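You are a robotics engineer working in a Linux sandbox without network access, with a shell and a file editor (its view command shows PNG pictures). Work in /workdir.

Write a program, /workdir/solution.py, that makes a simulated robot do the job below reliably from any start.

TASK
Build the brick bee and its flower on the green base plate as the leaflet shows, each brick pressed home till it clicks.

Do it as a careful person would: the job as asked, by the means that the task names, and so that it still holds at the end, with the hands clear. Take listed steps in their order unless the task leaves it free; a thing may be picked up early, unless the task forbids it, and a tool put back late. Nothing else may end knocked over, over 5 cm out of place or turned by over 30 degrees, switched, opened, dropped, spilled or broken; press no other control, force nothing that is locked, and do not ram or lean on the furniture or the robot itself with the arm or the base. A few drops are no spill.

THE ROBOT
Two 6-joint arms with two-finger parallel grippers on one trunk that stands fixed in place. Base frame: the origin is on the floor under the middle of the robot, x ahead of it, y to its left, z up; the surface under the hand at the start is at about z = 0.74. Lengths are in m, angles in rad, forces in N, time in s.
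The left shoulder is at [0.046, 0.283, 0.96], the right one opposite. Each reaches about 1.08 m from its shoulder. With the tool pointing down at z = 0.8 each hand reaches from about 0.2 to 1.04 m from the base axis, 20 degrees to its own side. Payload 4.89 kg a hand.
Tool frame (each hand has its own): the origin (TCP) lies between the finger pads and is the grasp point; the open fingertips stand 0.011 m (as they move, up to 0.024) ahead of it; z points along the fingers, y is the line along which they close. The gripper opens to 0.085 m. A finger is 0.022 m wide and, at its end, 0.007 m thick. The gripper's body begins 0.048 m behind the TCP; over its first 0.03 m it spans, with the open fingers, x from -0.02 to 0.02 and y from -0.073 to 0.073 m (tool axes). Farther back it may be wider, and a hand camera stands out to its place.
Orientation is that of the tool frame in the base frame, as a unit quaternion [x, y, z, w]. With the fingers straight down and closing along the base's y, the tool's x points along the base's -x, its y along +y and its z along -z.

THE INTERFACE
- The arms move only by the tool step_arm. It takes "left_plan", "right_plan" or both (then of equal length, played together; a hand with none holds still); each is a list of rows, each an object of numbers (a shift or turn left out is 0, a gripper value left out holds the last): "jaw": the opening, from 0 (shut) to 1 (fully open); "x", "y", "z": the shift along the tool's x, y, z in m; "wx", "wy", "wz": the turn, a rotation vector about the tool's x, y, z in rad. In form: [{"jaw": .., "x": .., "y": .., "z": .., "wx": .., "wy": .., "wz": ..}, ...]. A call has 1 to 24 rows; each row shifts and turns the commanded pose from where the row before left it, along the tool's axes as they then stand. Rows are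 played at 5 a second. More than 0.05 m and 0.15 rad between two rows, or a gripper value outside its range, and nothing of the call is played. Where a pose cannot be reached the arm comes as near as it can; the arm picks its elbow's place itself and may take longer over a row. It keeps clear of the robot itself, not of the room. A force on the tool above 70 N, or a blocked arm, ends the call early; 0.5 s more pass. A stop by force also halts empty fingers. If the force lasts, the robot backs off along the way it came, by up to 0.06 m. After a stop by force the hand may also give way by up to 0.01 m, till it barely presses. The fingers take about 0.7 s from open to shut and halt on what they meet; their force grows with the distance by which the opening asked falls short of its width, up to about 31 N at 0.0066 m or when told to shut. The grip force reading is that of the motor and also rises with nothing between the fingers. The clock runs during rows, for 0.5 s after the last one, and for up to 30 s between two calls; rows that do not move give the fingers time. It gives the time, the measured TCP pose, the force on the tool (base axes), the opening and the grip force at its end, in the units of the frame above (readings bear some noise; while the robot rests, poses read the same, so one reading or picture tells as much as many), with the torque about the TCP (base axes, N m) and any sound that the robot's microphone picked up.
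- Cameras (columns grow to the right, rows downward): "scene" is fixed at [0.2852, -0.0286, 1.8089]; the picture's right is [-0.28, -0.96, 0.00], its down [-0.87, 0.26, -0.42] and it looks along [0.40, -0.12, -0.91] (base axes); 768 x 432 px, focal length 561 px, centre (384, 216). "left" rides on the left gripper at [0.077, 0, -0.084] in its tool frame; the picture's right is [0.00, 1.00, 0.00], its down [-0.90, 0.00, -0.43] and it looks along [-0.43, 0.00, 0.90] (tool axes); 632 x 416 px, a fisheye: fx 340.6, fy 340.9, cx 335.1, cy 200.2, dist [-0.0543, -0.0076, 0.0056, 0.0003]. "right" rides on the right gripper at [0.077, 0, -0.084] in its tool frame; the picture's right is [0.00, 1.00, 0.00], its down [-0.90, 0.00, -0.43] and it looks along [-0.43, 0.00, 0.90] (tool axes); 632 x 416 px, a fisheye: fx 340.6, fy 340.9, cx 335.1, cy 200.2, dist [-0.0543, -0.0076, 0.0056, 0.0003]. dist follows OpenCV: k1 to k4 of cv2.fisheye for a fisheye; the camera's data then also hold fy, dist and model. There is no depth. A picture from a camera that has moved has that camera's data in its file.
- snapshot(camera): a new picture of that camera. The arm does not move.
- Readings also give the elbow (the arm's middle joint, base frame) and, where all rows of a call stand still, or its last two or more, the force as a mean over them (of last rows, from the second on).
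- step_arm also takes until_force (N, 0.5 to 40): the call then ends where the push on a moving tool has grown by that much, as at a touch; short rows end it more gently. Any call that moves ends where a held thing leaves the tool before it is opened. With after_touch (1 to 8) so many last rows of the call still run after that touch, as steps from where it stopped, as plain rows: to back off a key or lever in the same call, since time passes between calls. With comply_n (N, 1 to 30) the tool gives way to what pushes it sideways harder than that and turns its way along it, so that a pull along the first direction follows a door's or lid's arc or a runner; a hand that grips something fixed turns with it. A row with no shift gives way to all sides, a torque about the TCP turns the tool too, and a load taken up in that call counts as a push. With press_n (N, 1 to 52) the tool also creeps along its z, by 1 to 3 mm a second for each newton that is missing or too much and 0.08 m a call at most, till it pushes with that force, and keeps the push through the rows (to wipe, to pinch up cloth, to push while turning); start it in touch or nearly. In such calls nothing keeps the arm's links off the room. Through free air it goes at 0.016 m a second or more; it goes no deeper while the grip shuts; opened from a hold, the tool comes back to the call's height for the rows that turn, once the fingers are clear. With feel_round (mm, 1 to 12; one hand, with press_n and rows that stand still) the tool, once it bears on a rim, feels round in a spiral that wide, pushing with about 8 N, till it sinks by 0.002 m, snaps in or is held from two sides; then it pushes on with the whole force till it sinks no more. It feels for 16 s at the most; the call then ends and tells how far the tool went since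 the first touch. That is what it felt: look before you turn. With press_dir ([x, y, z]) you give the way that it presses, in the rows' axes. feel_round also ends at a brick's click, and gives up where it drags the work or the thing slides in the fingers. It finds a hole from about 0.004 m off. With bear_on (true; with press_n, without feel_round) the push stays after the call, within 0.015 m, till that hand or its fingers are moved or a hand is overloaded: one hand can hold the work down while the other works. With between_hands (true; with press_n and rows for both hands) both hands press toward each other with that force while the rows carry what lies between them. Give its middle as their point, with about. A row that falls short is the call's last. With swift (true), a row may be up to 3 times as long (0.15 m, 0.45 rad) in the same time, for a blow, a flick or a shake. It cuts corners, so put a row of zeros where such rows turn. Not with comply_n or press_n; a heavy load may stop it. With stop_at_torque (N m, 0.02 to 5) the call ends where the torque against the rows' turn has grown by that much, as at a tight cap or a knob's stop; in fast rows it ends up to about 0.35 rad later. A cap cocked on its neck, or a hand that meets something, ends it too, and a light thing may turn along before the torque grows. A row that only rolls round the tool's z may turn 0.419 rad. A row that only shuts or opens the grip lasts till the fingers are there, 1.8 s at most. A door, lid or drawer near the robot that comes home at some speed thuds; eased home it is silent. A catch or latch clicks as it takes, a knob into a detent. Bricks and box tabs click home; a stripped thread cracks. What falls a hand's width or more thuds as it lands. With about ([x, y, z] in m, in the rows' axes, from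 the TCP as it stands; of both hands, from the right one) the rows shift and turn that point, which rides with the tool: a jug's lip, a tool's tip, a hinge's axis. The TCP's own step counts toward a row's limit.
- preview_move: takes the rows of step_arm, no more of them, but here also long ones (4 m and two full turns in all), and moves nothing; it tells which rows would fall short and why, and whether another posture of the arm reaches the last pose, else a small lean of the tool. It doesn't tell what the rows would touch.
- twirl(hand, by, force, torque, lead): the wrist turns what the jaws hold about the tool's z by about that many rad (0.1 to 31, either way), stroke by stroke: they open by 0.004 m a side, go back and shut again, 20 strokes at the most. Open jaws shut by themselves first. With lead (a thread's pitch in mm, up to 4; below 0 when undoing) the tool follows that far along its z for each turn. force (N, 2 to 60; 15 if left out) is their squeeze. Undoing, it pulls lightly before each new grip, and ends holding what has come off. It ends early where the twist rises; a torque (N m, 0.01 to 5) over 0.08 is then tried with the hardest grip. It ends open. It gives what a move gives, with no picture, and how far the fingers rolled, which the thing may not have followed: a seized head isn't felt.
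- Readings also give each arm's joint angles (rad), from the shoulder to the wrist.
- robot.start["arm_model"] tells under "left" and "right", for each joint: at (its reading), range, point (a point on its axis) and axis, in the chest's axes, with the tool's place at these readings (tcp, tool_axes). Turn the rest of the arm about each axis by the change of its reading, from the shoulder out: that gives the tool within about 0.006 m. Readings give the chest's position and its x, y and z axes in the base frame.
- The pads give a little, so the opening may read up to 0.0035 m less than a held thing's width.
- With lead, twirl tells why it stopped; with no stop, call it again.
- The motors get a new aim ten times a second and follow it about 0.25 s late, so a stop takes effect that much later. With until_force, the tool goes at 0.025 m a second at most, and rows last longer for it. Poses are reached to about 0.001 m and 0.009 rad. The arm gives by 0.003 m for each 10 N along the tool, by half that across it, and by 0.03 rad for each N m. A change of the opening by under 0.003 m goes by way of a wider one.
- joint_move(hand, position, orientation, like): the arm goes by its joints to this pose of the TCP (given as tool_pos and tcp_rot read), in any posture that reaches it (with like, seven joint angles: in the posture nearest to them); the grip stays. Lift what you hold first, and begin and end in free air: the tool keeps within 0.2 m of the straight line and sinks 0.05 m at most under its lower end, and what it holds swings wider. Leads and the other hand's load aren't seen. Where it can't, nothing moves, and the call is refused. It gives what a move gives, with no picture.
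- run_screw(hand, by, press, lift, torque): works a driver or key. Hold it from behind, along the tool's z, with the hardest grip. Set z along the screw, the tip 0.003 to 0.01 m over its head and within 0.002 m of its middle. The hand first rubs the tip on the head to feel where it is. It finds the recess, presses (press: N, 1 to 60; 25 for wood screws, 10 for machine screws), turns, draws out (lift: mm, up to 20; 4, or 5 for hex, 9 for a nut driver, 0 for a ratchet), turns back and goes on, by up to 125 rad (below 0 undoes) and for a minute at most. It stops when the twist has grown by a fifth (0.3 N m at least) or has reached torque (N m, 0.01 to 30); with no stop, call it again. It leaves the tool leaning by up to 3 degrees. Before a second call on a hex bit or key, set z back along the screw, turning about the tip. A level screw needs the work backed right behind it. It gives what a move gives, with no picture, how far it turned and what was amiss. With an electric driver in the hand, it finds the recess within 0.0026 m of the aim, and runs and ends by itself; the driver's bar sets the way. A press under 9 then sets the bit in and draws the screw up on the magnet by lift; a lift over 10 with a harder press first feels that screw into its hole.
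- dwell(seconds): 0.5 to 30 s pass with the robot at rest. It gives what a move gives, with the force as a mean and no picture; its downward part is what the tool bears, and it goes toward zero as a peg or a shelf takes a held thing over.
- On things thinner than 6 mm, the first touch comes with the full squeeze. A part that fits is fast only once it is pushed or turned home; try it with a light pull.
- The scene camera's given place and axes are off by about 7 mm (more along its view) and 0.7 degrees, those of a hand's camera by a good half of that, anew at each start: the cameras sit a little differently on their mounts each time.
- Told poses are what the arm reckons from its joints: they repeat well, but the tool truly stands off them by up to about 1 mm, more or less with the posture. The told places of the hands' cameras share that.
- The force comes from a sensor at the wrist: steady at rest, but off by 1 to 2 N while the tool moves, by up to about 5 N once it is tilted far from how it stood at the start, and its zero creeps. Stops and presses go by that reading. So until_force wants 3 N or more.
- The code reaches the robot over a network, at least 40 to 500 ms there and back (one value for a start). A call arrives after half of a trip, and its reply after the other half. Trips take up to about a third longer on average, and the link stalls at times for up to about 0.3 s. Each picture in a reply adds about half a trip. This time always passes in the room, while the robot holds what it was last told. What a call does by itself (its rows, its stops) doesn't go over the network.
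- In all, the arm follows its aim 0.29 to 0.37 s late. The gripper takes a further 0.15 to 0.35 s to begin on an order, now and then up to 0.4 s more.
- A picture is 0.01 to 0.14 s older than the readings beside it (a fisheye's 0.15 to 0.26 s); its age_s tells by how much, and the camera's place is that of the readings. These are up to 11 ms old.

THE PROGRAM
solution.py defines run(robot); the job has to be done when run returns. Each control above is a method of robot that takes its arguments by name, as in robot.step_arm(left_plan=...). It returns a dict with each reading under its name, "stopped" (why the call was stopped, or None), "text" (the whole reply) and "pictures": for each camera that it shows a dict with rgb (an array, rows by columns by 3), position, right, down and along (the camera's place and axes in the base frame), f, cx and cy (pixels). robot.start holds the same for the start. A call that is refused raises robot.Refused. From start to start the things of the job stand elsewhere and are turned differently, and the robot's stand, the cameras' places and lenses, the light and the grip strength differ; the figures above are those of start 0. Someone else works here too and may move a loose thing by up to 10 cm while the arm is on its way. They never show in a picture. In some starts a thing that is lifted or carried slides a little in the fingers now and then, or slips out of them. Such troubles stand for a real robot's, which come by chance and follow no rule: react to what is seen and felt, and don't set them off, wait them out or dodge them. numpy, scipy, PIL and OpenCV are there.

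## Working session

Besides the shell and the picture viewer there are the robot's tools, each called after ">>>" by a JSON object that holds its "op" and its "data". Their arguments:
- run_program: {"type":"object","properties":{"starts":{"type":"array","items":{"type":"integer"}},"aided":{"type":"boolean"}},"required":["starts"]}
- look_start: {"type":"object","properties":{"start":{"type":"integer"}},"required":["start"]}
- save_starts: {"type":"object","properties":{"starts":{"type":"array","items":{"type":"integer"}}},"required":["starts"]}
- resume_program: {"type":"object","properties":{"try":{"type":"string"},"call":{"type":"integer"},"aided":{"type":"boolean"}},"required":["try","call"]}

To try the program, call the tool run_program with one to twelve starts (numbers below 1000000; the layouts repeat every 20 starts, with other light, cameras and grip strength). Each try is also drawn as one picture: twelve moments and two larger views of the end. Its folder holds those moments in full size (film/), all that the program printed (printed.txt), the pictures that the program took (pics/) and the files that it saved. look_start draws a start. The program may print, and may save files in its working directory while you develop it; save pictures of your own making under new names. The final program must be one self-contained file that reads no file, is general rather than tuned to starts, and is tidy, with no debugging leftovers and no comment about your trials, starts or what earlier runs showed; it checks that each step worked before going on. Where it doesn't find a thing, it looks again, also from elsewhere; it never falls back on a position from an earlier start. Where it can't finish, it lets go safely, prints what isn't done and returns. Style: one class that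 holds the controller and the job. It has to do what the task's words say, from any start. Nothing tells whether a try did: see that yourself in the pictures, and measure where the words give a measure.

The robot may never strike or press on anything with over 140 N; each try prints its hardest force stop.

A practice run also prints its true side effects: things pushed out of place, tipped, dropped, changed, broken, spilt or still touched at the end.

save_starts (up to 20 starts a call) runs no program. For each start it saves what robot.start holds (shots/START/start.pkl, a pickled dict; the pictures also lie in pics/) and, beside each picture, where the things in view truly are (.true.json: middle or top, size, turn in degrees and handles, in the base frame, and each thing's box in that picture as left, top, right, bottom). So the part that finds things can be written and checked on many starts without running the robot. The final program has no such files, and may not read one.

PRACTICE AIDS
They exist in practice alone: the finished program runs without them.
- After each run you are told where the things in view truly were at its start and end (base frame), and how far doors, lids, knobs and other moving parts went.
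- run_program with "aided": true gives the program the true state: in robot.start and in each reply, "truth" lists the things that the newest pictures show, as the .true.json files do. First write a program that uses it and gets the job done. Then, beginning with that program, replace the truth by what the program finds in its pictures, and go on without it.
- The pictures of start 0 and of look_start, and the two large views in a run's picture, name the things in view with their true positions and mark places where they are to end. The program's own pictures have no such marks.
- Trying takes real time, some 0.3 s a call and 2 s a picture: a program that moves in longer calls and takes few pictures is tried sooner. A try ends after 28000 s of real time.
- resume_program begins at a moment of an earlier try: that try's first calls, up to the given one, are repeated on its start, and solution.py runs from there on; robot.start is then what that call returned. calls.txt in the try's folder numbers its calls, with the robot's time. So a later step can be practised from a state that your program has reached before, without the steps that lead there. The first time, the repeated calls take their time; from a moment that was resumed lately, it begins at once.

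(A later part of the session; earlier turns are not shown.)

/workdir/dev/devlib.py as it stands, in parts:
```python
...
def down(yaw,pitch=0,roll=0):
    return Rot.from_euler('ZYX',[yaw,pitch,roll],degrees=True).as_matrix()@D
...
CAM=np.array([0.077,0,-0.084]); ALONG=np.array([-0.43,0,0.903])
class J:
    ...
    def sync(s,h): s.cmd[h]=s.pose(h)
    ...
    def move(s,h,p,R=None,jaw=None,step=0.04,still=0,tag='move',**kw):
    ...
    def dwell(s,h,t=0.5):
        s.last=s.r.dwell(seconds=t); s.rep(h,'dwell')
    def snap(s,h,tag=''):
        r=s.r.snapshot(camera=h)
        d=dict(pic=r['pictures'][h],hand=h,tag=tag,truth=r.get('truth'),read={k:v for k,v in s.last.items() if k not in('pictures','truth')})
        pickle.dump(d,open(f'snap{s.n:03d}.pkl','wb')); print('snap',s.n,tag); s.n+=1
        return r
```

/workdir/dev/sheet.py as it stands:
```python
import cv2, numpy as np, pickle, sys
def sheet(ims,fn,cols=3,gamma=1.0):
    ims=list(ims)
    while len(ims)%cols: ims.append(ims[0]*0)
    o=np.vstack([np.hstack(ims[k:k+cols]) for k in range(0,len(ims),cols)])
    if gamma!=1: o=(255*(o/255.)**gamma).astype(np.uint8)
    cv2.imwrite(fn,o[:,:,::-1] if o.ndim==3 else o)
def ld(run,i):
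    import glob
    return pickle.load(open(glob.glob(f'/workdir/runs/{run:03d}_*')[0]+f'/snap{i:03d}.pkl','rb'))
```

>>> {"op": "run_program", "data": {"starts": [9], "aided": true}}

```text
start 9: the program ran to its end; ended at 176 s after 147 calls; force stops 0; side effects: none; picture: runs/008_start9/film.png
truly, at the start (base frame, m): green base plate middle [0.651, -0.095, 0.754], turned 34.0 degrees; black two-by-four brick middle [0.638, -0.469, 0.761], turned 68.0 degrees; black two-by-four brick middle [0.506, 0.315, 0.761], turned 81.0 degrees; light green round brick middle [0.454, -0.03, 0.761], turned -78.0 degrees; pink round brick middle [0.374, -0.211, 0.752], turned -116.0 degrees; black two-by-eight building plate middle [0.704, 0.073, 0.754], turned 82.0 degrees; yellow two-by-two brick middle [0.458, -0.093, 0.761], turned -106.0 degrees; black two-by-two brick middle [0.513, -0.284, 0.761], turned -106.0 degrees; yellow two-by-two brick middle [0.387, -0.044, 0.752], turned 153.0 degrees; brown two-by-two brick middle [0.41, -0.276, 0.761], turned -8.0 degrees; yellow two-by-two sloped brick middle [0.417, -0.145, 0.761], turned -2.0 degrees; black two-by-two brick middle [0.392, 0.145, 0.757], turned 129.0 degrees; yellow two-by-two brick middle [0.595, 0.058, 0.761], turned 27.0 degrees; brown two-by-two brick middle [0.469, -0.146, 0.761], turned 77.0 degrees; white two-by-six building plate middle [0.66, -0.265, 0.754], turned -106.0 degrees; white two-by-six building plate middle [0.454, 0.414, 0.745], turned -23.0 degrees
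truly, at the end (base frame, m): green base plate middle [0.651, -0.095, 0.754], turned 34.0 degrees; black two-by-four brick middle [0.638, -0.469, 0.761], turned 68.0 degrees; black two-by-four brick middle [0.506, 0.315, 0.761], turned 81.0 degrees; light green round brick middle [0.454, -0.03, 0.761], turned -78.0 degrees; pink round brick middle [0.374, -0.211, 0.752], turned -116.0 degrees; black two-by-eight building plate middle [0.704, 0.073, 0.754], turned 82.0 degrees; yellow two-by-two brick middle [0.458, -0.093, 0.761], turned -106.0 degrees; black two-by-two brick middle [0.513, -0.284, 0.761], turned -106.0 degrees; yellow two-by-two brick middle [0.387, -0.044, 0.752], turned 153.0 degrees; brown two-by-two brick middle [0.41, -0.276, 0.761], turned -8.0 degrees; yellow two-by-two sloped brick middle [0.417, -0.145, 0.761], turned -2.0 degrees; black two-by-two brick middle [0.392, 0.145, 0.757], turned 129.0 degrees; yellow two-by-two brick middle [0.595, 0.058, 0.761], turned 27.0 degrees; brown two-by-two brick middle [0.469, -0.146, 0.761], turned 77.0 degrees; white two-by-six building plate middle [0.66, -0.265, 0.754], turned -106.0 degrees; white two-by-six building plate middle [0.454, 0.414, 0.745], turned -23.0 degrees
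x 0.0002
[[ 0.   0.   0.   0.  -1.2 -1.2 -1.2 -1.2 -1.2 -2.2 -2.2 -2.2 -2.2 -2.2]
 [ 0.   0.   0.   0.  -0.3 -0.3 -0.3 -0.3 -0.3 -0.7 -0.7 -0.7 -0.7 -0.7]
 [ 0.   0.   0.   0.   0.   0.   0.   0.   0.  -0.1 -0.1 -0.1 -0.1 -0.1]]
x -0.0002
[[-2.2 -2.2 -2.2 -2.2 -2.2 -2.2 -1.1 -1.1 -1.1 -1.1 -1.1 -0.1 -0.1 -0.1]
 [-0.7 -0.7 -0.7 -0.7 -0.7 -0.7 -0.7 -0.6 -0.6 -0.6 -0.6 -0.3 -0.3 -0.3]
 [-0.1 -0.1 -0.1 -0.1 -0.1 -0.1  0.   0.   0.   0.1  0.1  0.1  0.   0.1]]
y 0.0002
[[-0.1 -0.1 -0.1 -0.1 -0.4 -0.4 -0.4 -0.4 -0.4  0.4  0.5  0.5  0.4  0.5]
 [-0.3 -0.3 -0.3 -0.3  0.8  0.7  0.7  0.7  0.7  1.6  1.5  1.5  2.5  2.2]
 [ 0.1  0.1  0.1  0.   0.1  0.1  0.1  0.1  0.1  0.   0.1  0.1  0.1  0.2]]
y -0.0002
[[0.5 0.5 0.5 0.5 0.7 0.7 0.7 0.7 0.7 0.6 0.6 0.6 0.6 0.6]
 [2.2 2.2 2.2 2.2 1.1 1.1 1.1 1.1 1.1 0.1 0.1 0.1 0.1 0.1]
 [0.2 0.2 0.2 0.2 0.2 0.2 0.2 0.2 0.2 0.5 0.5 0.5 0.5 0.5]]
z 0.0002
[[ 0.6  0.6 -0.1 -0.1 -0.1 -0.1 -0.1 -0.2 -0.2 -0.2 -0.2 -0.2  0.   0. ]
 [ 0.1  0.1 -0.7 -0.6 -0.6 -0.6 -0.6 -0.8 -0.8 -0.8 -0.8 -0.8 -0.8 -0.8]
 [ 0.5  0.5 -0.3 -0.4 -0.4 -0.4 -0.4 -1.5 -1.5 -1.5 -1.5 -1.5 -2.5 -2.5]]
z -0.0002
[[ 0.   0.   0.   0.   0.   0.   0.  -0.2 -0.2 -0.2 -0.2 -0.2 -0.2 -0.1]
 [-0.8 -0.8 -0.5 -0.5 -0.5 -0.5 -0.5 -0.8 -0.8 -0.8 -0.8 -0.8 -0.8 -0.9]
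 [-2.5 -2.5 -1.5 -1.5 -1.5 -1.5 -1.5 -0.4 -0.4 -0.4 -0.4 -0.4 -0.4  0.6]]
[[-0.1 -0.1 -0.1 -0.1 -0.1 -0.1]
 [-0.9 -0.9 -0.9 -0.9 -0.9 -0.9]
 [ 0.5  0.5  0.5  0.5  0.5  0.5]]
[0.274, 0.283, 0.283, 0.283, 0.283, 0.283, 0.291, 0.291, 0.291, 0.291, 0.291, 0.3, 0.3, 0.3]
[0.3, 0.3, 0.3, 0.3, 0.291, 0.291, 0.291, 0.291, 0.283, 0.283, 0.283, 0.283, 0.283, 0.274]
[1.571, 1.571, 1.58, 1.58, 1.58, 1.58, 1.58, 1.588, 1.588, 1.588, 1.588, 1.588, 1.597, 1.597]
[1.597, 1.597, 1.597, 1.588, 1.588, 1.588, 1.588, 1.58, 1.58, 1.58, 1.58, 1.58, 1.571, 1.571]
```

```bash
cd /workdir/dev; cat > ortho.py <<'E'
from sheet import *
np.set_printoptions(precision=4,suppress=True,linewidth=160)
def proj(p,P):
    d=P-p['position']; x=d@p['right'];y=d@p['down'];z=d@p['along']
    r=np.hypot(x,y)+1e-12; th=np.arctan2(r,z); k=p['dist']; t2=th*th
    s=th*(1+t2*(k[0]+t2*(k[1]+t2*(k[2]+t2*k[3]))))/r
    return p['cx']+p['f']*x*s,p['cy']+p['fy']*y*s
def ortho(p,c,yaw,z,ur,vr,res=0.0002):
    u,v=np.meshgrid(np.arange(*ur,res),np.arange(*vr,res))
    cs,sn=np.cos(yaw),np.sin(yaw)
    P=np.stack([c[0]+cs*u-sn*v,c[1]+sn*u+cs*v,u*0+z],-1)
    a,b=proj(p,P)
    return cv2.remap(p['rgb'],a.astype('f'),b.astype('f'),cv2.INTER_CUBIC)
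def shift(A,B,c=(0.651,-0.095),yaw=np.radians(34)):
    ur,vr=(-0.075,-0.03),(-0.04,0.04)
    def f(p,m=0):
        g=np.log(ortho(p,c,yaw,0.7585,(ur[0]-m,ur[1]+m),(vr[0]-m,vr[1]+m))[:,:,1].astype('f')+5); return g-cv2.GaussianBlur(g,(0,0),10)
    a,b=f(A),f(B,0.007)
    loc=cv2.minMaxLoc(cv2.matchTemplate(b,a,cv2.TM_CCOEFF_NORMED))[3]
    cc,W=cv2.findTransformECC(a,b,np.array([[1,0,loc[0]],[0,1,loc[1]]],'f'),cv2.MOTION_EUCLIDEAN)
    o=np.array([-ur[0],-vr[0]])/0.0002
    return (W@np.r_[o,1]-o-35)*0.2,np.degrees(W[1,0]),cc
if __name__=='__main__':
    A=ld(5,4);B=ld(6,0)
    s,a,cc=shift(A['pic'],B['pic']); print(s,a,cc)
    yaw=np.radians(34);M=np.array([[np.cos(yaw),np.sin(yaw)],[-np.sin(yaw),np.cos(yaw)]])
    def foot(p): 
        R=np.array([p['right'],p['down'],p['along']]).T
        return p['position']+R@loc
    p=A['pic'];R=np.array([p['right'],p['down'],p['along']]).T
    loc=R.T@(np.array(A['read']['right_tool_pos'])-[0,0,0.0305]-p['position'])
    print('fit at',M@(foot(B['pic'])[:2]-[0.651,-0.095])*1e3-s)
    C=ld(5,5); s,a,cc=shift(A['pic'],C['pic']); print(s,a,cc,M@(foot(C['pic'])[:2]-[0.651,-0.095])*1e3-s)
    sheet([cv2.resize(X['pic']['rgb'][150:330,240:440],None,fx=3.8,fy=3.8,interpolation=cv2.INTER_CUBIC) for X in (A,B)],'../tmp/a.png',2,0.6)
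E
python3 ortho.py
```

```text
[-2.6652 -4.8903] 0.048004124 0.917115279354842
fit at [0.4785 0.859 ]
[0.8391 0.0467] -0.06398918 0.9200129830821463 [ 0.6122 -0.6393]
```

View /workdir/tmp/a.png

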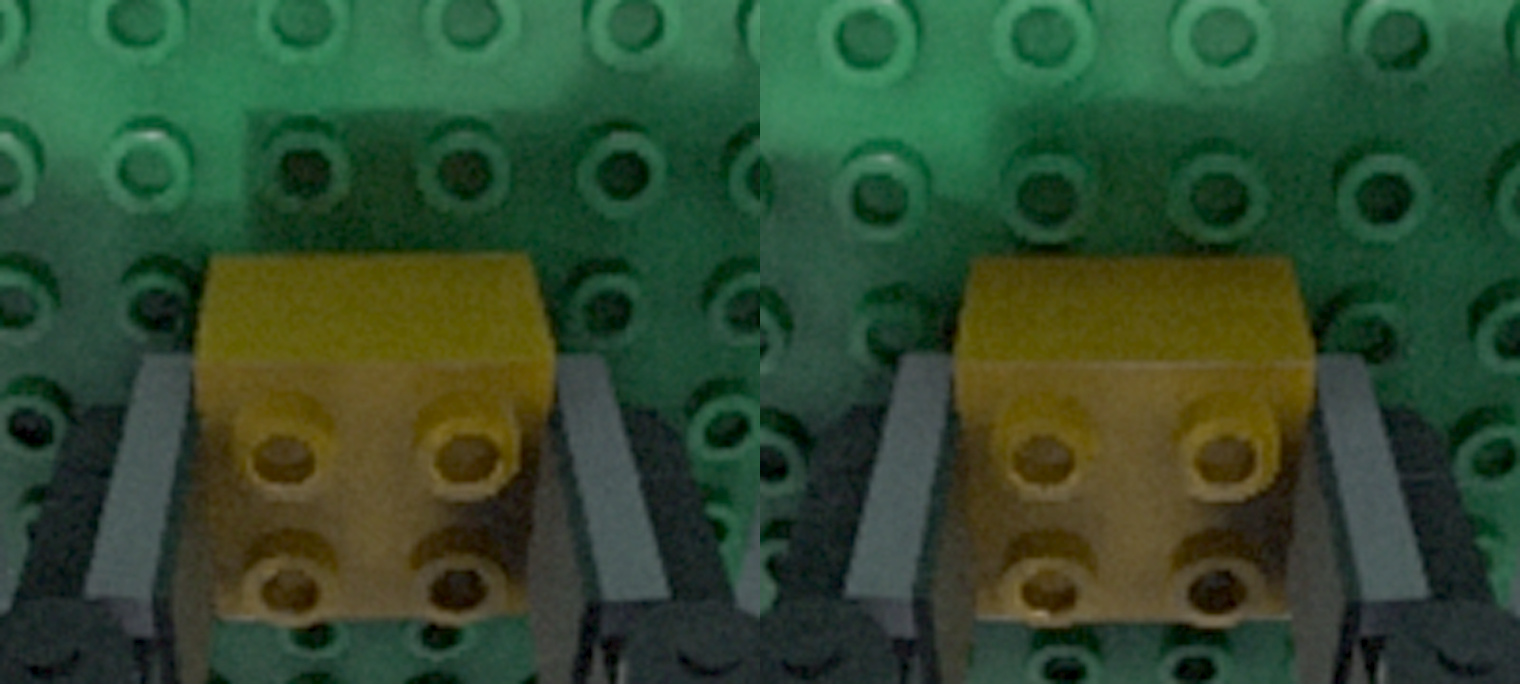

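```bash
cd /workdir/dev; cat > vision.py <<'E'
from functools import lru_cache
from types import SimpleNamespace as Record

import cv2
import numpy as np
from scipy.optimize import least_squares
from scipy.spatial.transform import Rotation

PITCH, BRICK, PLATE = 0.016, 0.0192, 0.0064
PLAY, LIP = 0.0001, 0.0034
STUD_R, BORE_R, STUD_H = 0.0048, 0.0031, 0.0042

# name: studs along x, studs along y, height, form. A slope falls toward its +x.
SHAPES = {
    "base plate": (10, 6, PLATE, "box"),
    "2x4 brick": (4, 2, BRICK, "box"),
    "2x2 brick": (2, 2, BRICK, "box"),
    "sloped brick": (2, 2, BRICK, "slope"),
    "round brick": (2, 2, BRICK, "round"),
    "1x1 round brick": (1, 1, BRICK, "round"),
    "2x8 plate": (8, 2, PLATE, "box"),
    "2x6 plate": (6, 2, PLATE, "box"),
    "2x2 plate": (2, 2, PLATE, "box"),
}
X, Y, Z = np.eye(3)


def pose(shift=(0, 0, 0), turn=(0, 0, 0)):
    """A 4 x 4 pose from a shift and a rotation vector."""
    out = np.eye(4)
    out[:3, :3] = cv2.Rodrigues(np.array(turn, float))[0]
    out[:3, 3] = shift
    return out


def inverse(frame):
    out = np.eye(4)
    out[:3, :3] = frame[:3, :3].T
    out[:3, 3] = -frame[:3, 3] @ frame[:3, :3]
    return out


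def apply(frame, points):
    return points @ frame[:3, :3].T + frame[:3, 3]


def turn_of(frame):
    return Rotation.from_matrix(frame[:3, :3]).as_rotvec()


def yaw_of(frame):
    return np.arctan2(frame[1, 0] - frame[0, 1], frame[0, 0] + frame[1, 1])


def tilt_of(frame):
    return np.arccos(np.clip(frame[2, 2], -1, 1))


def line(a, b):
    """Edge samples, each a point and its direction, along a straight edge."""
    a, b = np.array(a), np.array(b)
    length = np.linalg.norm(b - a)
    count = max(1, round(length / 0.002))
    points = a + np.outer((np.arange(count) + 0.5) / count, b - a)
    return np.hstack([points, np.tile((b - a) / length, (count, 1))])


def ring(x, y, z, radius):
    angle = np.linspace(0, 2 * np.pi, 4 * round(radius * 800), endpoint=False)
    c, s = np.cos(angle), np.sin(angle)
    return np.stack([x + radius * c, y + radius * s, z + 0 * c, -s, c, 0 * c], 1)


def box_planes(low, high):
    return np.column_stack([np.vstack([np.eye(3), -np.eye(3)]), np.r_[high, np.negative(low)]])


@lru_cache(None)
def geometry(shape):
    """Edges and solids of a shape. Its origin is the middle of its underside."""
    nx, ny, h, form = SHAPES[shape]
    a, b = nx * PITCH / 2 - PLAY, ny * PITCH / 2 - PLAY
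    studs = [((i - (nx - 1) / 2) * PITCH, (j - (ny - 1) / 2) * PITCH)
             for i in range(1 if form == "slope" else nx) for j in range(ny)]
    posts = [(x, y, STUD_R, h - 0.001, h + STUD_H) for x, y in studs]
    planes = box_planes((-a, -b, 0), (a, b, h))
    if form == "round":
        body, planes = [ring(0, 0, 0, a), ring(0, 0, h, a)], None
        posts.append((0, 0, a, 0, h))
    else:
        side = [(-a, h), (-a, 0), (a, 0), (a, h)]
        if form == "slope":
            side[3:] = [(a, LIP), (0, h)]
            planes = np.vstack([planes, np.array([h - LIP, 0, a, a * h]) / np.hypot(h - LIP, a)])
        body = [line((x, -b, z), (x, b, z)) for x, z in side]
        body += [line((x0, y, z0), (x1, y, z1))
                 for (x0, z0), (x1, z1) in zip(side, side[1:] + side[:1]) for y in (-b, b)]
    rims = [ring(x, y, z, r) for x, y in studs
            for z, r in ((h + STUD_H, STUD_R), (h + STUD_H, BORE_R), (h, STUD_R))]
    return Record(half=np.array([a, b]), height=h, form=form, body=np.vstack(body),
                  rims=np.vstack(rims), planes=planes, posts=np.array(posts))


def behind_planes(planes, points, eye):
    """Which points a convex solid hides from the eye."""
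    room = planes[:, 3] - points @ planes[:, :3].T
    rate = (eye - points) @ planes[:, :3].T + 1e-12
    cut = room / rate
    return np.where(rate < 0, cut, 0).max(1).clip(0) < np.where(rate > 0, cut, 1).min(1)


def behind_shape(shape, points, eye, grow):
    """Which points a shape, grown by a margin, hides from the eye; all in its own frame."""
    solid = geometry(shape)
    x, y, radius, low, high = solid.posts.T
    ray = eye - points + 1e-12
    px, py = points[:, :1] - x, points[:, 1:2] - y
    t0 = (low - grow - points[:, 2:]) / ray[:, 2:]
    t1 = (high + grow - points[:, 2:]) / ray[:, 2:]
    first, last = np.minimum(t0, t1).clip(0), np.maximum(t0, t1)
    t = -(px * ray[:, :1] + py * ray[:, 1:2]) / (ray[:, :1] ** 2 + ray[:, 1:2] ** 2)
    t = np.minimum(np.maximum(t, first), last)
    near = (px + t * ray[:, :1]) ** 2 + (py + t * ray[:, 1:2]) ** 2 < (radius + grow) ** 2
    hidden = (near & (last > first)).any(1)
    if solid.planes is not None:
        hidden |= behind_planes(solid.planes + [0, 0, 0, grow], points, eye)
    return hidden


def tip_reach(opening):
    """How far the fingertips stand ahead of the TCP; they swing forward as they close."""
    return np.sqrt(0.0575 ** 2 - (opening / 2 - 0.0055) ** 2) - 0.033


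def finger_boxes(opening):
    """The finger on the tool's +y and its linkage, as boxes in the tool frame."""
    y, z = opening / 2, tip_reach(opening)
    return [((-0.012, y - 0.001, z - 0.04), (0.012, y + 0.009, z + 0.001)),
            ((-0.009, y, z - 0.04), (0.009, y + 0.018, z - 0.006)),
            ((-0.016, y - 0.003, z - 0.08), (0.016, y + 0.025, z - 0.033)),
            ((-0.021, y, z - 0.1), (0.021, y + 0.055, z - 0.039)),
            ((-0.021, -0.001, -0.08), (0.021, 0.075, -0.04))]


def project(view, points):
    local = (points - view.pose[:3, 3]) @ view.pose[:3, :3]
    if view.dist is None:
        return local[..., :2] / local[..., 2:] * view.focal + view.centre
    radius = np.hypot(local[..., 0], local[..., 1]) + 1e-12
    angle = np.arctan2(radius, local[..., 2])
    bent = angle * np.polyval([*view.dist[::-1], 1], np.minimum(angle * angle, 2))
    return local[..., :2] * (bent / radius)[..., None] * view.focal + view.centre


def in_picture(view, pixels):
    rows, columns = view.rgb.shape[:2]
    inside = ((pixels > 3) & (pixels < (columns - 4, rows - 4))).all(-1)
    if view.dist is not None:
        inside &= (((pixels - view.centre) / view.focal) ** 2).sum(-1) < 0.9
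    return inside


def sample(image, pixels):
    return cv2.remap(image, pixels.astype(np.float32), None, cv2.INTER_LINEAR,
                     borderMode=cv2.BORDER_REPLICATE)


def make_view(picture, tool=None, opening=None):
    """A picture with its camera, its colour gradients and a map of edge directions."""
    told = np.eye(4)
    u, _, vt = np.linalg.svd(np.array([picture[k] for k in ("right", "down", "along")]).T)
    told[:3, :3], told[:3, 3] = u @ vt, picture["position"]
    rgb = np.asarray(picture["rgb"], np.float32)
    soft = cv2.GaussianBlur(np.sqrt(rgb + 12), (0, 0), 0.7)
    gx, gy = cv2.Scharr(soft, -1, 1, 0), cv2.Scharr(soft, -1, 0, 1)
    xx, yy, xy = (gx * gx).sum(2), (gy * gy).sum(2), (gx * gy).sum(2)
    grain = max(float(np.median(xx + yy)), 1.0)
    grade = np.dstack([xx - yy, 2 * xy]) / (xx + yy + 3 * grain)[..., None]
    return Record(rgb=rgb, gx=gx / grain ** 0.5, gy=gy / grain ** 0.5, grade=grade, told=told,
                  pose=told, focal=np.array([picture["f"], picture.get("fy", picture["f"])]),
                  centre=np.array([picture["cx"], picture["cy"]]), dist=picture.get("dist"),
                  tool=tool, opening=opening)


def behind_fingers(view, points):
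    hidden = np.zeros(len(points), bool)
    if view.tool is not None:
        back = inverse(view.tool)
        local, eye = apply(back, points), apply(back, view.pose[:3, 3])
        for low, high in finger_boxes(view.opening):
            for mirror in ([1, 1, 1], [1, -1, 1]):
                hidden |= behind_planes(box_planes(low, high), local * mirror, eye * mirror)
    return hidden


def own_edges(shape, eye):
    """The edges of a lone shape that face the eye, in its own frame."""
    solid = geometry(shape)
    edges = [solid.body, solid.rims]
    if solid.form == "round":
        radius = solid.half[0]
        spread = np.arccos(radius / max(np.hypot(*eye[:2]), radius))
        for angle in np.arctan2(eye[1], eye[0]) + np.array([-spread, spread]):
            x, y = radius * np.cos(angle), radius * np.sin(angle)
            edges.append(line((x, y, 0), (x, y, solid.height)))
    edges = np.vstack(edges)
    return edges[~behind_shape(shape, edges[:, :3], eye, -0.00005)]


def moved(frame, edges):
    return np.hstack([apply(frame, edges[:, :3]), edges[:, 3:] @ frame[:3, :3].T])


def visible_edges(view, pieces, frame, others=()):
    """The edges of a group of (shape, pose) pieces that a view shows, in the group's frame."""
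    eye = view.pose[:3, 3]
    groups = [moved(at, own_edges(shape, apply(inverse(frame @ at), eye))) for shape, at in pieces]
    owner = np.repeat(np.arange(len(groups)), [len(group) for group in groups])
    edges = np.vstack(groups)
    points = apply(frame, edges[:, :3])
    seen = in_picture(view, project(view, points)) & ~behind_fingers(view, points)
    solids = [(shape, frame @ at, -0.00005) for shape, at in pieces]
    solids += [(shape, at, 0.0012) for shape, at in others]
    for index, (shape, at, grow) in enumerate(solids):
        test, back = seen & (owner != index), inverse(at)
        if test.any() and shape != "base plate":
            seen[test] = ~behind_shape(shape, apply(back, points[test]), apply(back, eye), grow)
    return edges[seen]


def edge_pixels(view, edges):
    """Where edges of the base frame lie in the picture, and their normals there."""
    pixels = project(view, edges[:, :3])
    along = project(view, edges[:, :3] + 1e-4 * edges[:, 3:]) - pixels
    return pixels, along[:, ::-1] * [1, -1] / (np.linalg.norm(along, axis=1)[:, None] + 1e-12)


def doubled(normals):
    return np.stack([normals[:, 0] ** 2 - normals[:, 1] ** 2, 2 * normals.prod(1)], 1)


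def support(view, edges):
    """For each edge sample, from -1 to 1: how well the picture bears it out."""
    if not len(edges):
        return np.zeros(0)
    pixels, normals = edge_pixels(view, edges)
    return (sample(view.grade, pixels[None])[0] * doubled(normals)).sum(1)


def edge_offsets(view, pixels, normals, reach):
    """The way in pixels to the likeliest edge along each normal, and its weight."""
    steps = np.arange(-2 * reach - 0.5, 2 * reach + 0.6, 0.5)
    grid = pixels[:, None] + steps[:, None] * normals[:, None]
    nx, ny = normals.T.astype(np.float32)[:, :, None, None]
    aside = (normals[:, ::-1] * [1, -1])[:, None]
    gx, gy = [(sample(g, grid + aside) + sample(g, grid - aside)) / 2 for g in (view.gx, view.gy)]
    across, along = gx * nx + gy * ny, gx * ny - gy * nx
    power = np.sqrt((across * across - along * along).sum(2).clip(0))
    before, here, after = power[:, :-2], power[:, 1:-1], power[:, 2:]
    merit = (here > before) * (here >= after) * here ** 2 / (here ** 2 + 4)
    best = (merit * np.exp(-0.5 * (steps[1:-1] / reach) ** 2)).argmax(1)
    a, b, c, weight = [v[np.arange(len(best)), best] for v in (before, here, after, merit)]
    return steps[best + 1] + (0.25 * (c - a) / (2 * b - a - c + 1e-6)).clip(-0.25, 0.25), weight


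FREE = (0.02, 0.02, 0.02, 0.5, 0.5, 0.5)


def refine(views, pieces, frame, slack=FREE, others=(), reaches=(3, 2, 2, 1.5, 1, 1, 1), prior=None):
    """Fit a group's pose to the edges in the views.

    slack is how far it may stray from the prior, in shifts and turns along the prior's axes.
    """
    prior = frame if prior is None else prior
    spring = np.diag(1 / np.square(slack))
    for stage, reach in enumerate(reaches):
        if stage % 3 == 0:
            edges = [visible_edges(view, pieces, frame, others) for view in views]
        off = inverse(prior) @ frame
        matrix, vector = spring.copy(), -spring @ np.r_[off[:3, 3], turn_of(off)]
        for view, local in zip(views, edges):
            if len(local) < 8:
                continue
            placed = moved(frame, local)
            pixels, normals = edge_pixels(view, placed)
            offset, weight = edge_offsets(view, pixels, normals, reach)
            weight = weight / (1 + (offset / (0.6 * reach)) ** 2) ** 2
            nudged = project(view, placed[:, None, :3] + 1e-5 * frame[:3, :3].T)
            rate = ((nudged - pixels[:, None]) * normals[:, None]).sum(2) / 1e-5
            rate = np.hstack([rate, np.cross(local[:, :3], rate)])
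            matrix += rate.T * weight @ rate
            vector += rate.T * weight @ offset
        step = np.linalg.solve(matrix, vector)
        frame = frame @ pose(step[:3], step[3:])
    votes = np.concatenate([support(view, moved(frame, local)) for view, local in zip(views, edges)])
    return Record(pose=frame, votes=votes.sum(), quality=votes.sum() / (len(votes) + 10),
                  spread=np.sqrt(np.diag(np.linalg.inv(matrix))))
E
cat > dv.py <<'E'
from sheet import *
import vision as V
from vision import *
import time
np.set_printoptions(precision=2,suppress=True,linewidth=170)
def view(run,i):
    d=ld(run,i); h=d['hand']; r=d['read']
    T=np.eye(4); T[:3,:3]=Rotation.from_quat(r[h+'_tcp_rot']).as_matrix(); T[:3,3]=r[h+'_tool_pos']
    v=make_view(d['pic'],T,r[h+'_opening']); v.tag=d['tag']; v.truth=d['truth']; v.hand=h; return v
def draw(v,items,size=160,scale=3,centre=None,gamma=0.6):
    px=[project(v,moved(f,visible_edges(v,p,f,o))[:,:3]) for p,f,o in items]
    c=np.round(px[0].mean(0) if centre is None else centre)
    M=np.array([[scale,0,-(c[0]-size/2)*scale],[0,scale,-(c[1]-size/2)*scale]],float)
    im=cv2.warpAffine(v.rgb,M,(int(size*scale),)*2,flags=cv2.INTER_CUBIC).clip(0,255)
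    im=(255*(im/255)**gamma).astype(np.uint8)
    for k,P in enumerate(px):
        for q in P@M[:,:2].T+M[:,2]:
            cv2.circle(im,(int(q[0]*16),int(q[1]*16)),10,[(255,0,0),(0,255,255)][k%2],-1,cv2.LINE_AA,4)
    return im
def six(T): return np.r_[T[:3,3]*1e3,np.degrees(turn_of(T))]
I=np.eye(4)
E
cat > t1.py <<'E'
from dv import *
vs=[view(4,i) for i in range(7)]
B=[('base plate',I)]
F=[]
for v in vs:
    t=time.time()
    best=max((refine([v],B,pose((0.651+dx,-0.095+dy,0.749),Z*np.radians(34))) for dx in (-.003,0,.003) for dy in (-.003,0,.003)),key=lambda r:r.votes)
    best=refine([v],B,best.pose)
    print(six(best.pose),best.quality,best.spread*1e3,(time.time()-t)/10); F.append(best.pose)
def res(x):
    M=pose(x[:3],x[3:6]);P=pose(x[6:9],x[9:])
    o=[]
    for v,f in zip(vs,F):
        E=inverse(P)@v.told@M@inverse(v.told)@f
        o.append(np.r_[E[:3,3],turn_of(E)*0.1])
    return np.ravel(o)*1e3
s=least_squares(res,np.r_[np.zeros(6),F[0][:3,3],turn_of(F[0])])
print(s.x*1e3); print(s.fun.reshape(-1,6))
np.save('/workdir/tmp/m9.npy',pose(s.x[:3],s.x[3:6]))
sheet([draw(vs[i],[(B,F[i],())],260,3) for i in (1,2)],'../tmp/a.png',2)
E
python3 t1.py
```

```text
[650.42 -94.33 748.85  -0.08  -0.04  33.59] 0.575135483017735 [0.07 0.06 0.17 2.85 2.17 0.83] 0.06826601028442383
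[650.64 -93.71 749.26   0.39  -0.13  33.7 ] 0.6970138628720398 [0.04 0.04 0.08 1.99 1.42 0.61] 0.0687819242477417
[650.5  -95.1  749.57   0.39   0.2   33.57] 0.6745497563767087 [0.03 0.04 0.08 1.74 1.45 0.64] 0.0690420389175415
[648.04 -94.73 748.68   0.83   0.2   33.74] 0.3741769956490824 [0.05 0.05 0.12 2.43 1.99 0.83] 0.06541194915771484
[651.19 -93.58 748.66   0.02   0.36  33.7 ] 0.6553499674385432 [0.03 0.03 0.08 2.91 1.75 0.52] 0.06717109680175781
[650.82 -94.12 748.92  -0.11   0.11  33.64] 0.6953112387549247 [0.04 0.03 0.09 1.94 1.32 0.56] 0.06592700481414795
[650.53 -93.16 748.92  -0.08  -0.15  33.62] 0.7314660456761364 [0.03 0.05 0.08 1.79 1.44 0.72] 0.060309314727783205
[ -2.24  -0.56   1.22   3.67   6.02  -7.17 649.65 -94.91 747.49   6.81   3.25 595.71]
[[-0.15 -0.09 -0.37 -0.49  0.03 -0.04]
 [ 0.33 -0.23  0.17  0.25 -0.35  0.15]
 [-0.29  0.4   0.48  0.25 -0.33 -0.08]
 [-0.78 -0.21 -0.42  0.63  0.23  0.21]
 [ 0.35 -0.06 -0.04  0.18  0.45 -0.03]
 [ 0.44  0.22 -0.4  -0.56 -0.13  0.06]
 [ 0.09 -0.02  0.58 -0.26  0.1  -0.29]]
```

View /workdir/tmp/a.png

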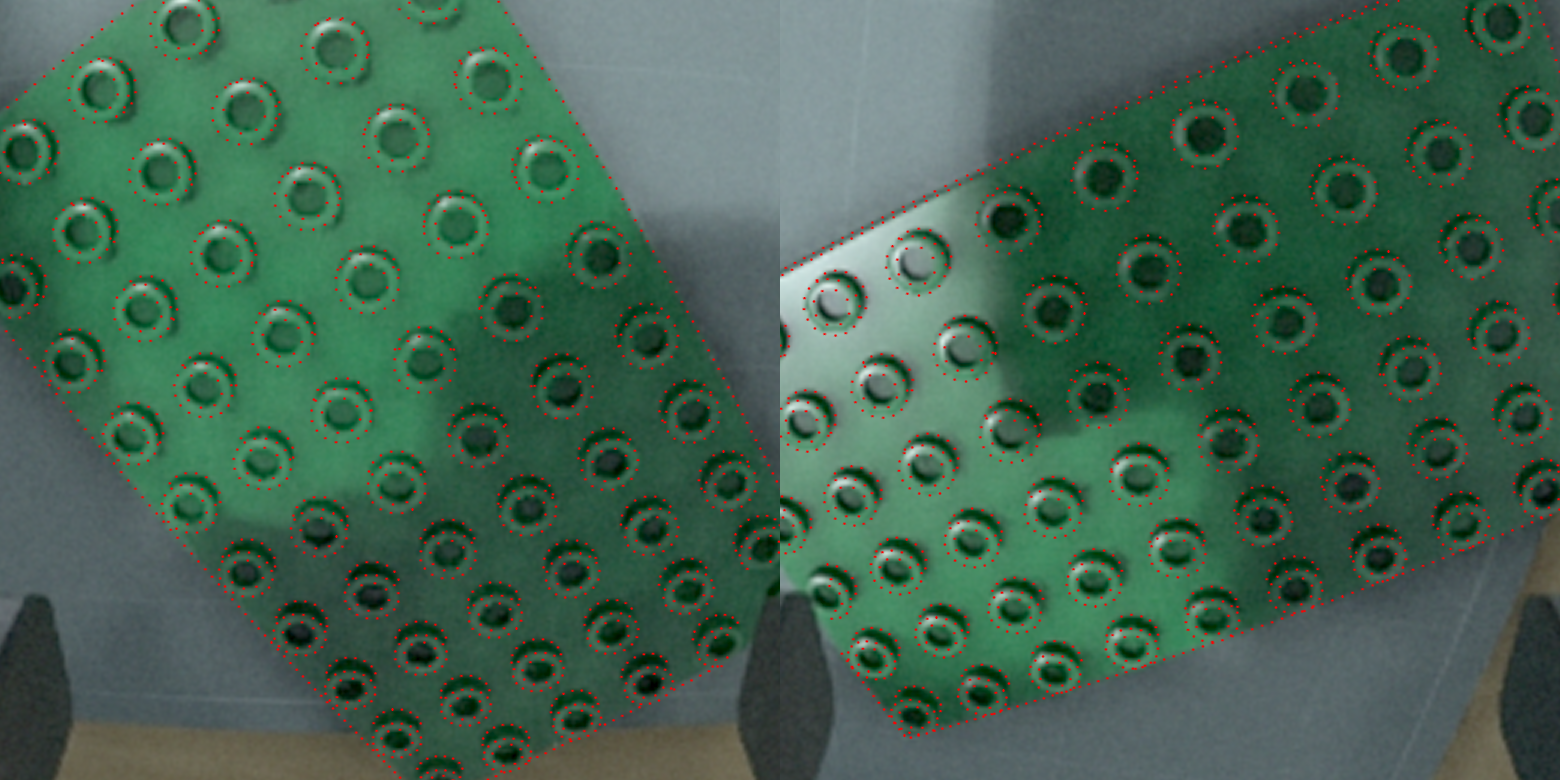

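```bash
cd /workdir/dev; cat >> vision.py <<'E'


def slide(view, pieces, frame, span, others=(), edges=None):
    """Shift a pose level by up to span to where the view bears its edges out best."""
    if edges is None:
        edges = visible_edges(view, pieces, frame, others)
    if len(edges) < 8:
        return 0.0, frame
    pixels, normals = edge_pixels(view, moved(frame, edges))
    middle = apply(frame, edges[:, :3].mean(0))
    scale = (project(view, middle + 1e-3 * np.array([X, Y])) - project(view, middle)).T / 1e-3
    wide = int(span * np.linalg.norm(scale, 2)) + 1
    corner = np.floor(pixels.min(0))
    cells = np.round(pixels - corner).astype(int)
    pattern = np.zeros((*(cells.max(0)[::-1] + 1), 2), np.float32)
    np.add.at(pattern, (cells[:, 1], cells[:, 0]), doubled(normals))
    window = cv2.warpAffine(view.grade, np.column_stack([np.eye(2), wide - corner]),
                            (pattern.shape[1] + 2 * wide, pattern.shape[0] + 2 * wide))
    votes = cv2.GaussianBlur(cv2.matchTemplate(window, pattern, cv2.TM_CCORR), (0, 0), 0.7)
    _, best, _, at = cv2.minMaxLoc(votes)
    return best, pose((*np.linalg.solve(scale, np.array(at) - wide), 0)) @ frame
E
cat > t1.py <<'E'
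from dv import *
vs=[view(4,i) for i in range(7)]
B=[('base plate',I)]
F=[]
for v in vs:
    t=time.time()
    best=refine([v],B,slide(v,B,pose((0.651,-0.095,0.749),Z*np.radians(34)),0.01)[1])
    print(six(best.pose),best.quality,best.spread*1e3,(time.time()-t)); F.append(best.pose)
for it in range(2):
  for name,vals in (('STUD_R',np.arange(4.4,5.05,.1)),('BORE_R',np.arange(2.6,3.35,.1)),('STUD_H',np.arange(3.2,4.7,.2)),('PLAY',np.arange(-0.2,0.45,.1))):
    q=[]
    for x in vals:
        setattr(V,name,x*1e-3); geometry.cache_clear()
        q.append(np.mean([refine([v],B,f).quality for v,f in zip(vs,F)]))
    setattr(V,name,vals[np.argmax(q)]*1e-3); geometry.cache_clear(); print(name,vals[np.argmax(q)],np.array(q)*100)
F=[refine([v],B,f).pose for v,f in zip(vs,F)]
def res(x):
    M=pose(x[:3],x[3:6]);P=pose(x[6:9],x[9:])
    o=[]
    for v,f in zip(vs,F):
        E=inverse(P)@v.told@M@inverse(v.told)@f
        o.append(np.r_[E[:3,3],turn_of(E)*0.1])
    return np.ravel(o)*1e3
s=least_squares(res,np.r_[np.zeros(6),F[0][:3,3],turn_of(F[0])])
print(s.x*1e3); print(s.fun.reshape(-1,6))
np.save('/workdir/tmp/m9.npy',pose(s.x[:3],s.x[3:6]))
E
python3 t1.py
```

```text
[650.42 -94.33 748.84  -0.07  -0.04  33.6 ] 0.5753586777034803 [0.07 0.06 0.17 2.85 2.17 0.83] 0.09715509414672852
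[650.62 -93.66 749.29   0.19  -0.1   33.61] 0.6991830157075494 [0.04 0.04 0.08 2.01 1.4  0.6 ] 0.09092521667480469
[650.5  -95.1  749.56   0.37   0.16  33.59] 0.6748336388879068 [0.03 0.04 0.08 1.74 1.45 0.65] 0.09110856056213379
[649.31 -93.71 749.47  -0.18  -0.22  33.56] 0.6838269306572619 [0.03 0.04 0.08 1.84 1.42 0.62] 0.08953571319580078
[651.19 -93.51 748.59  -0.44   0.29  33.69] 0.6567915228574538 [0.03 0.03 0.08 2.84 1.71 0.51] 0.09065723419189453
[650.81 -94.13 748.92  -0.11   0.11  33.64] 0.6956729963026944 [0.04 0.03 0.09 1.94 1.32 0.56] 0.08599448204040527
[650.53 -93.16 748.92  -0.09  -0.15  33.62] 0.7312200849512653 [0.03 0.05 0.08 1.79 1.44 0.72] 0.08156991004943848
STUD_R 4.699999999999999 [65.66 67.02 67.85 68.   67.35 65.95 63.85]
BORE_R 2.8000000000000003 [68.1  68.58 68.81 68.79 68.52 68.   68.48 67.12]
STUD_H 4.600000000000001 [65.3  66.25 67.07 67.77 68.36 68.81 69.18 69.45]
PLAY 0.2 [69.13 69.27 69.39 69.45 69.47 69.43 69.35]
STUD_R 4.699999999999999 [67.21 68.58 69.35 69.47 68.86 67.55 65.64]
BORE_R 2.8000000000000003 [68.84 69.28 69.47 69.43 69.14 68.6  69.11 67.68]
STUD_H 4.600000000000001 [65.46 66.4  67.22 67.9  68.46 68.9  69.24 69.47]
PLAY 0.2 [69.13 69.27 69.39 69.45 69.47 69.43 69.35]
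[ -2.    -1.38   1.13  -1.26   7.48  -9.08 649.79 -94.4  747.64   1.12  -1.14 596.9 ]
[[-0.13 -0.03 -0.13  0.01 -0.04  0.1 ]
 [ 0.1  -0.05 -0.05  0.02 -0.1   0.01]
 [-0.15 -0.06  0.09  0.03  0.14 -0.01]
 [-0.08 -0.16  0.2  -0.03  0.09 -0.04]
 [ 0.14  0.05  0.07 -0.02  0.09 -0.03]
 [ 0.15  0.12 -0.25  0.08 -0.18 -0.03]
 [-0.04  0.12  0.07 -0.1   0.01  0.  ]]
```

```bash
cd /workdir; cat > solution.py <<'E'
import sys; sys.path.insert(0,'/workdir/dev')
from devlib import *
def run(robot):
    sys.stdout=open('log.txt','w',buffering=1)
    j=J(robot)
    base=np.array(robot.start['truth'][0]['centre'])
    R=down(0,15)
    j.move('left',[0.45,0.5,1.05],D)
    for h,s in (('right',-1),('left',1)):
        for x,y in ((.48,.42),(.68,.42),(.86,.42),(.86,.14),(.68,.14),(.48,.14)):
            j.move(h,[x,y*s,1.04],R,still=2); j.snap(h,'survey')
        j.move(h,[base[0],base[1],1.0],D)
        for yaw,pitch,roll,d in ((0,0,0,0.25),(-80,0,0,.17),(0,10,25,.18),(0,10,-25,.18),(80,0,0,.17),(0,0,0,0.15)):
            Q=down(yaw,pitch,roll)
            j.move(h,base-Q@(CAM+ALONG*d),Q,still=3)
            j.snap(h,'cal')
        j.move(h,[base[0],base[1],0.76+0.024+0.01],down((robot.start['truth'][0]['yaw']+45)%90-45),jaw=0.1,still=4)
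        j.rows(h,[{'z':0.002}]*10,'touch',until_force=3); j.dwell(h); j.sync(h); j.snap(h,'touch')
        j.move(h,[base[0],base[1],0.9],D,jaw=1)
        j.move(h,[0.45,0.5*s,1.05],D)
    j.snap('scene')
E
```

```text
(no output)
```

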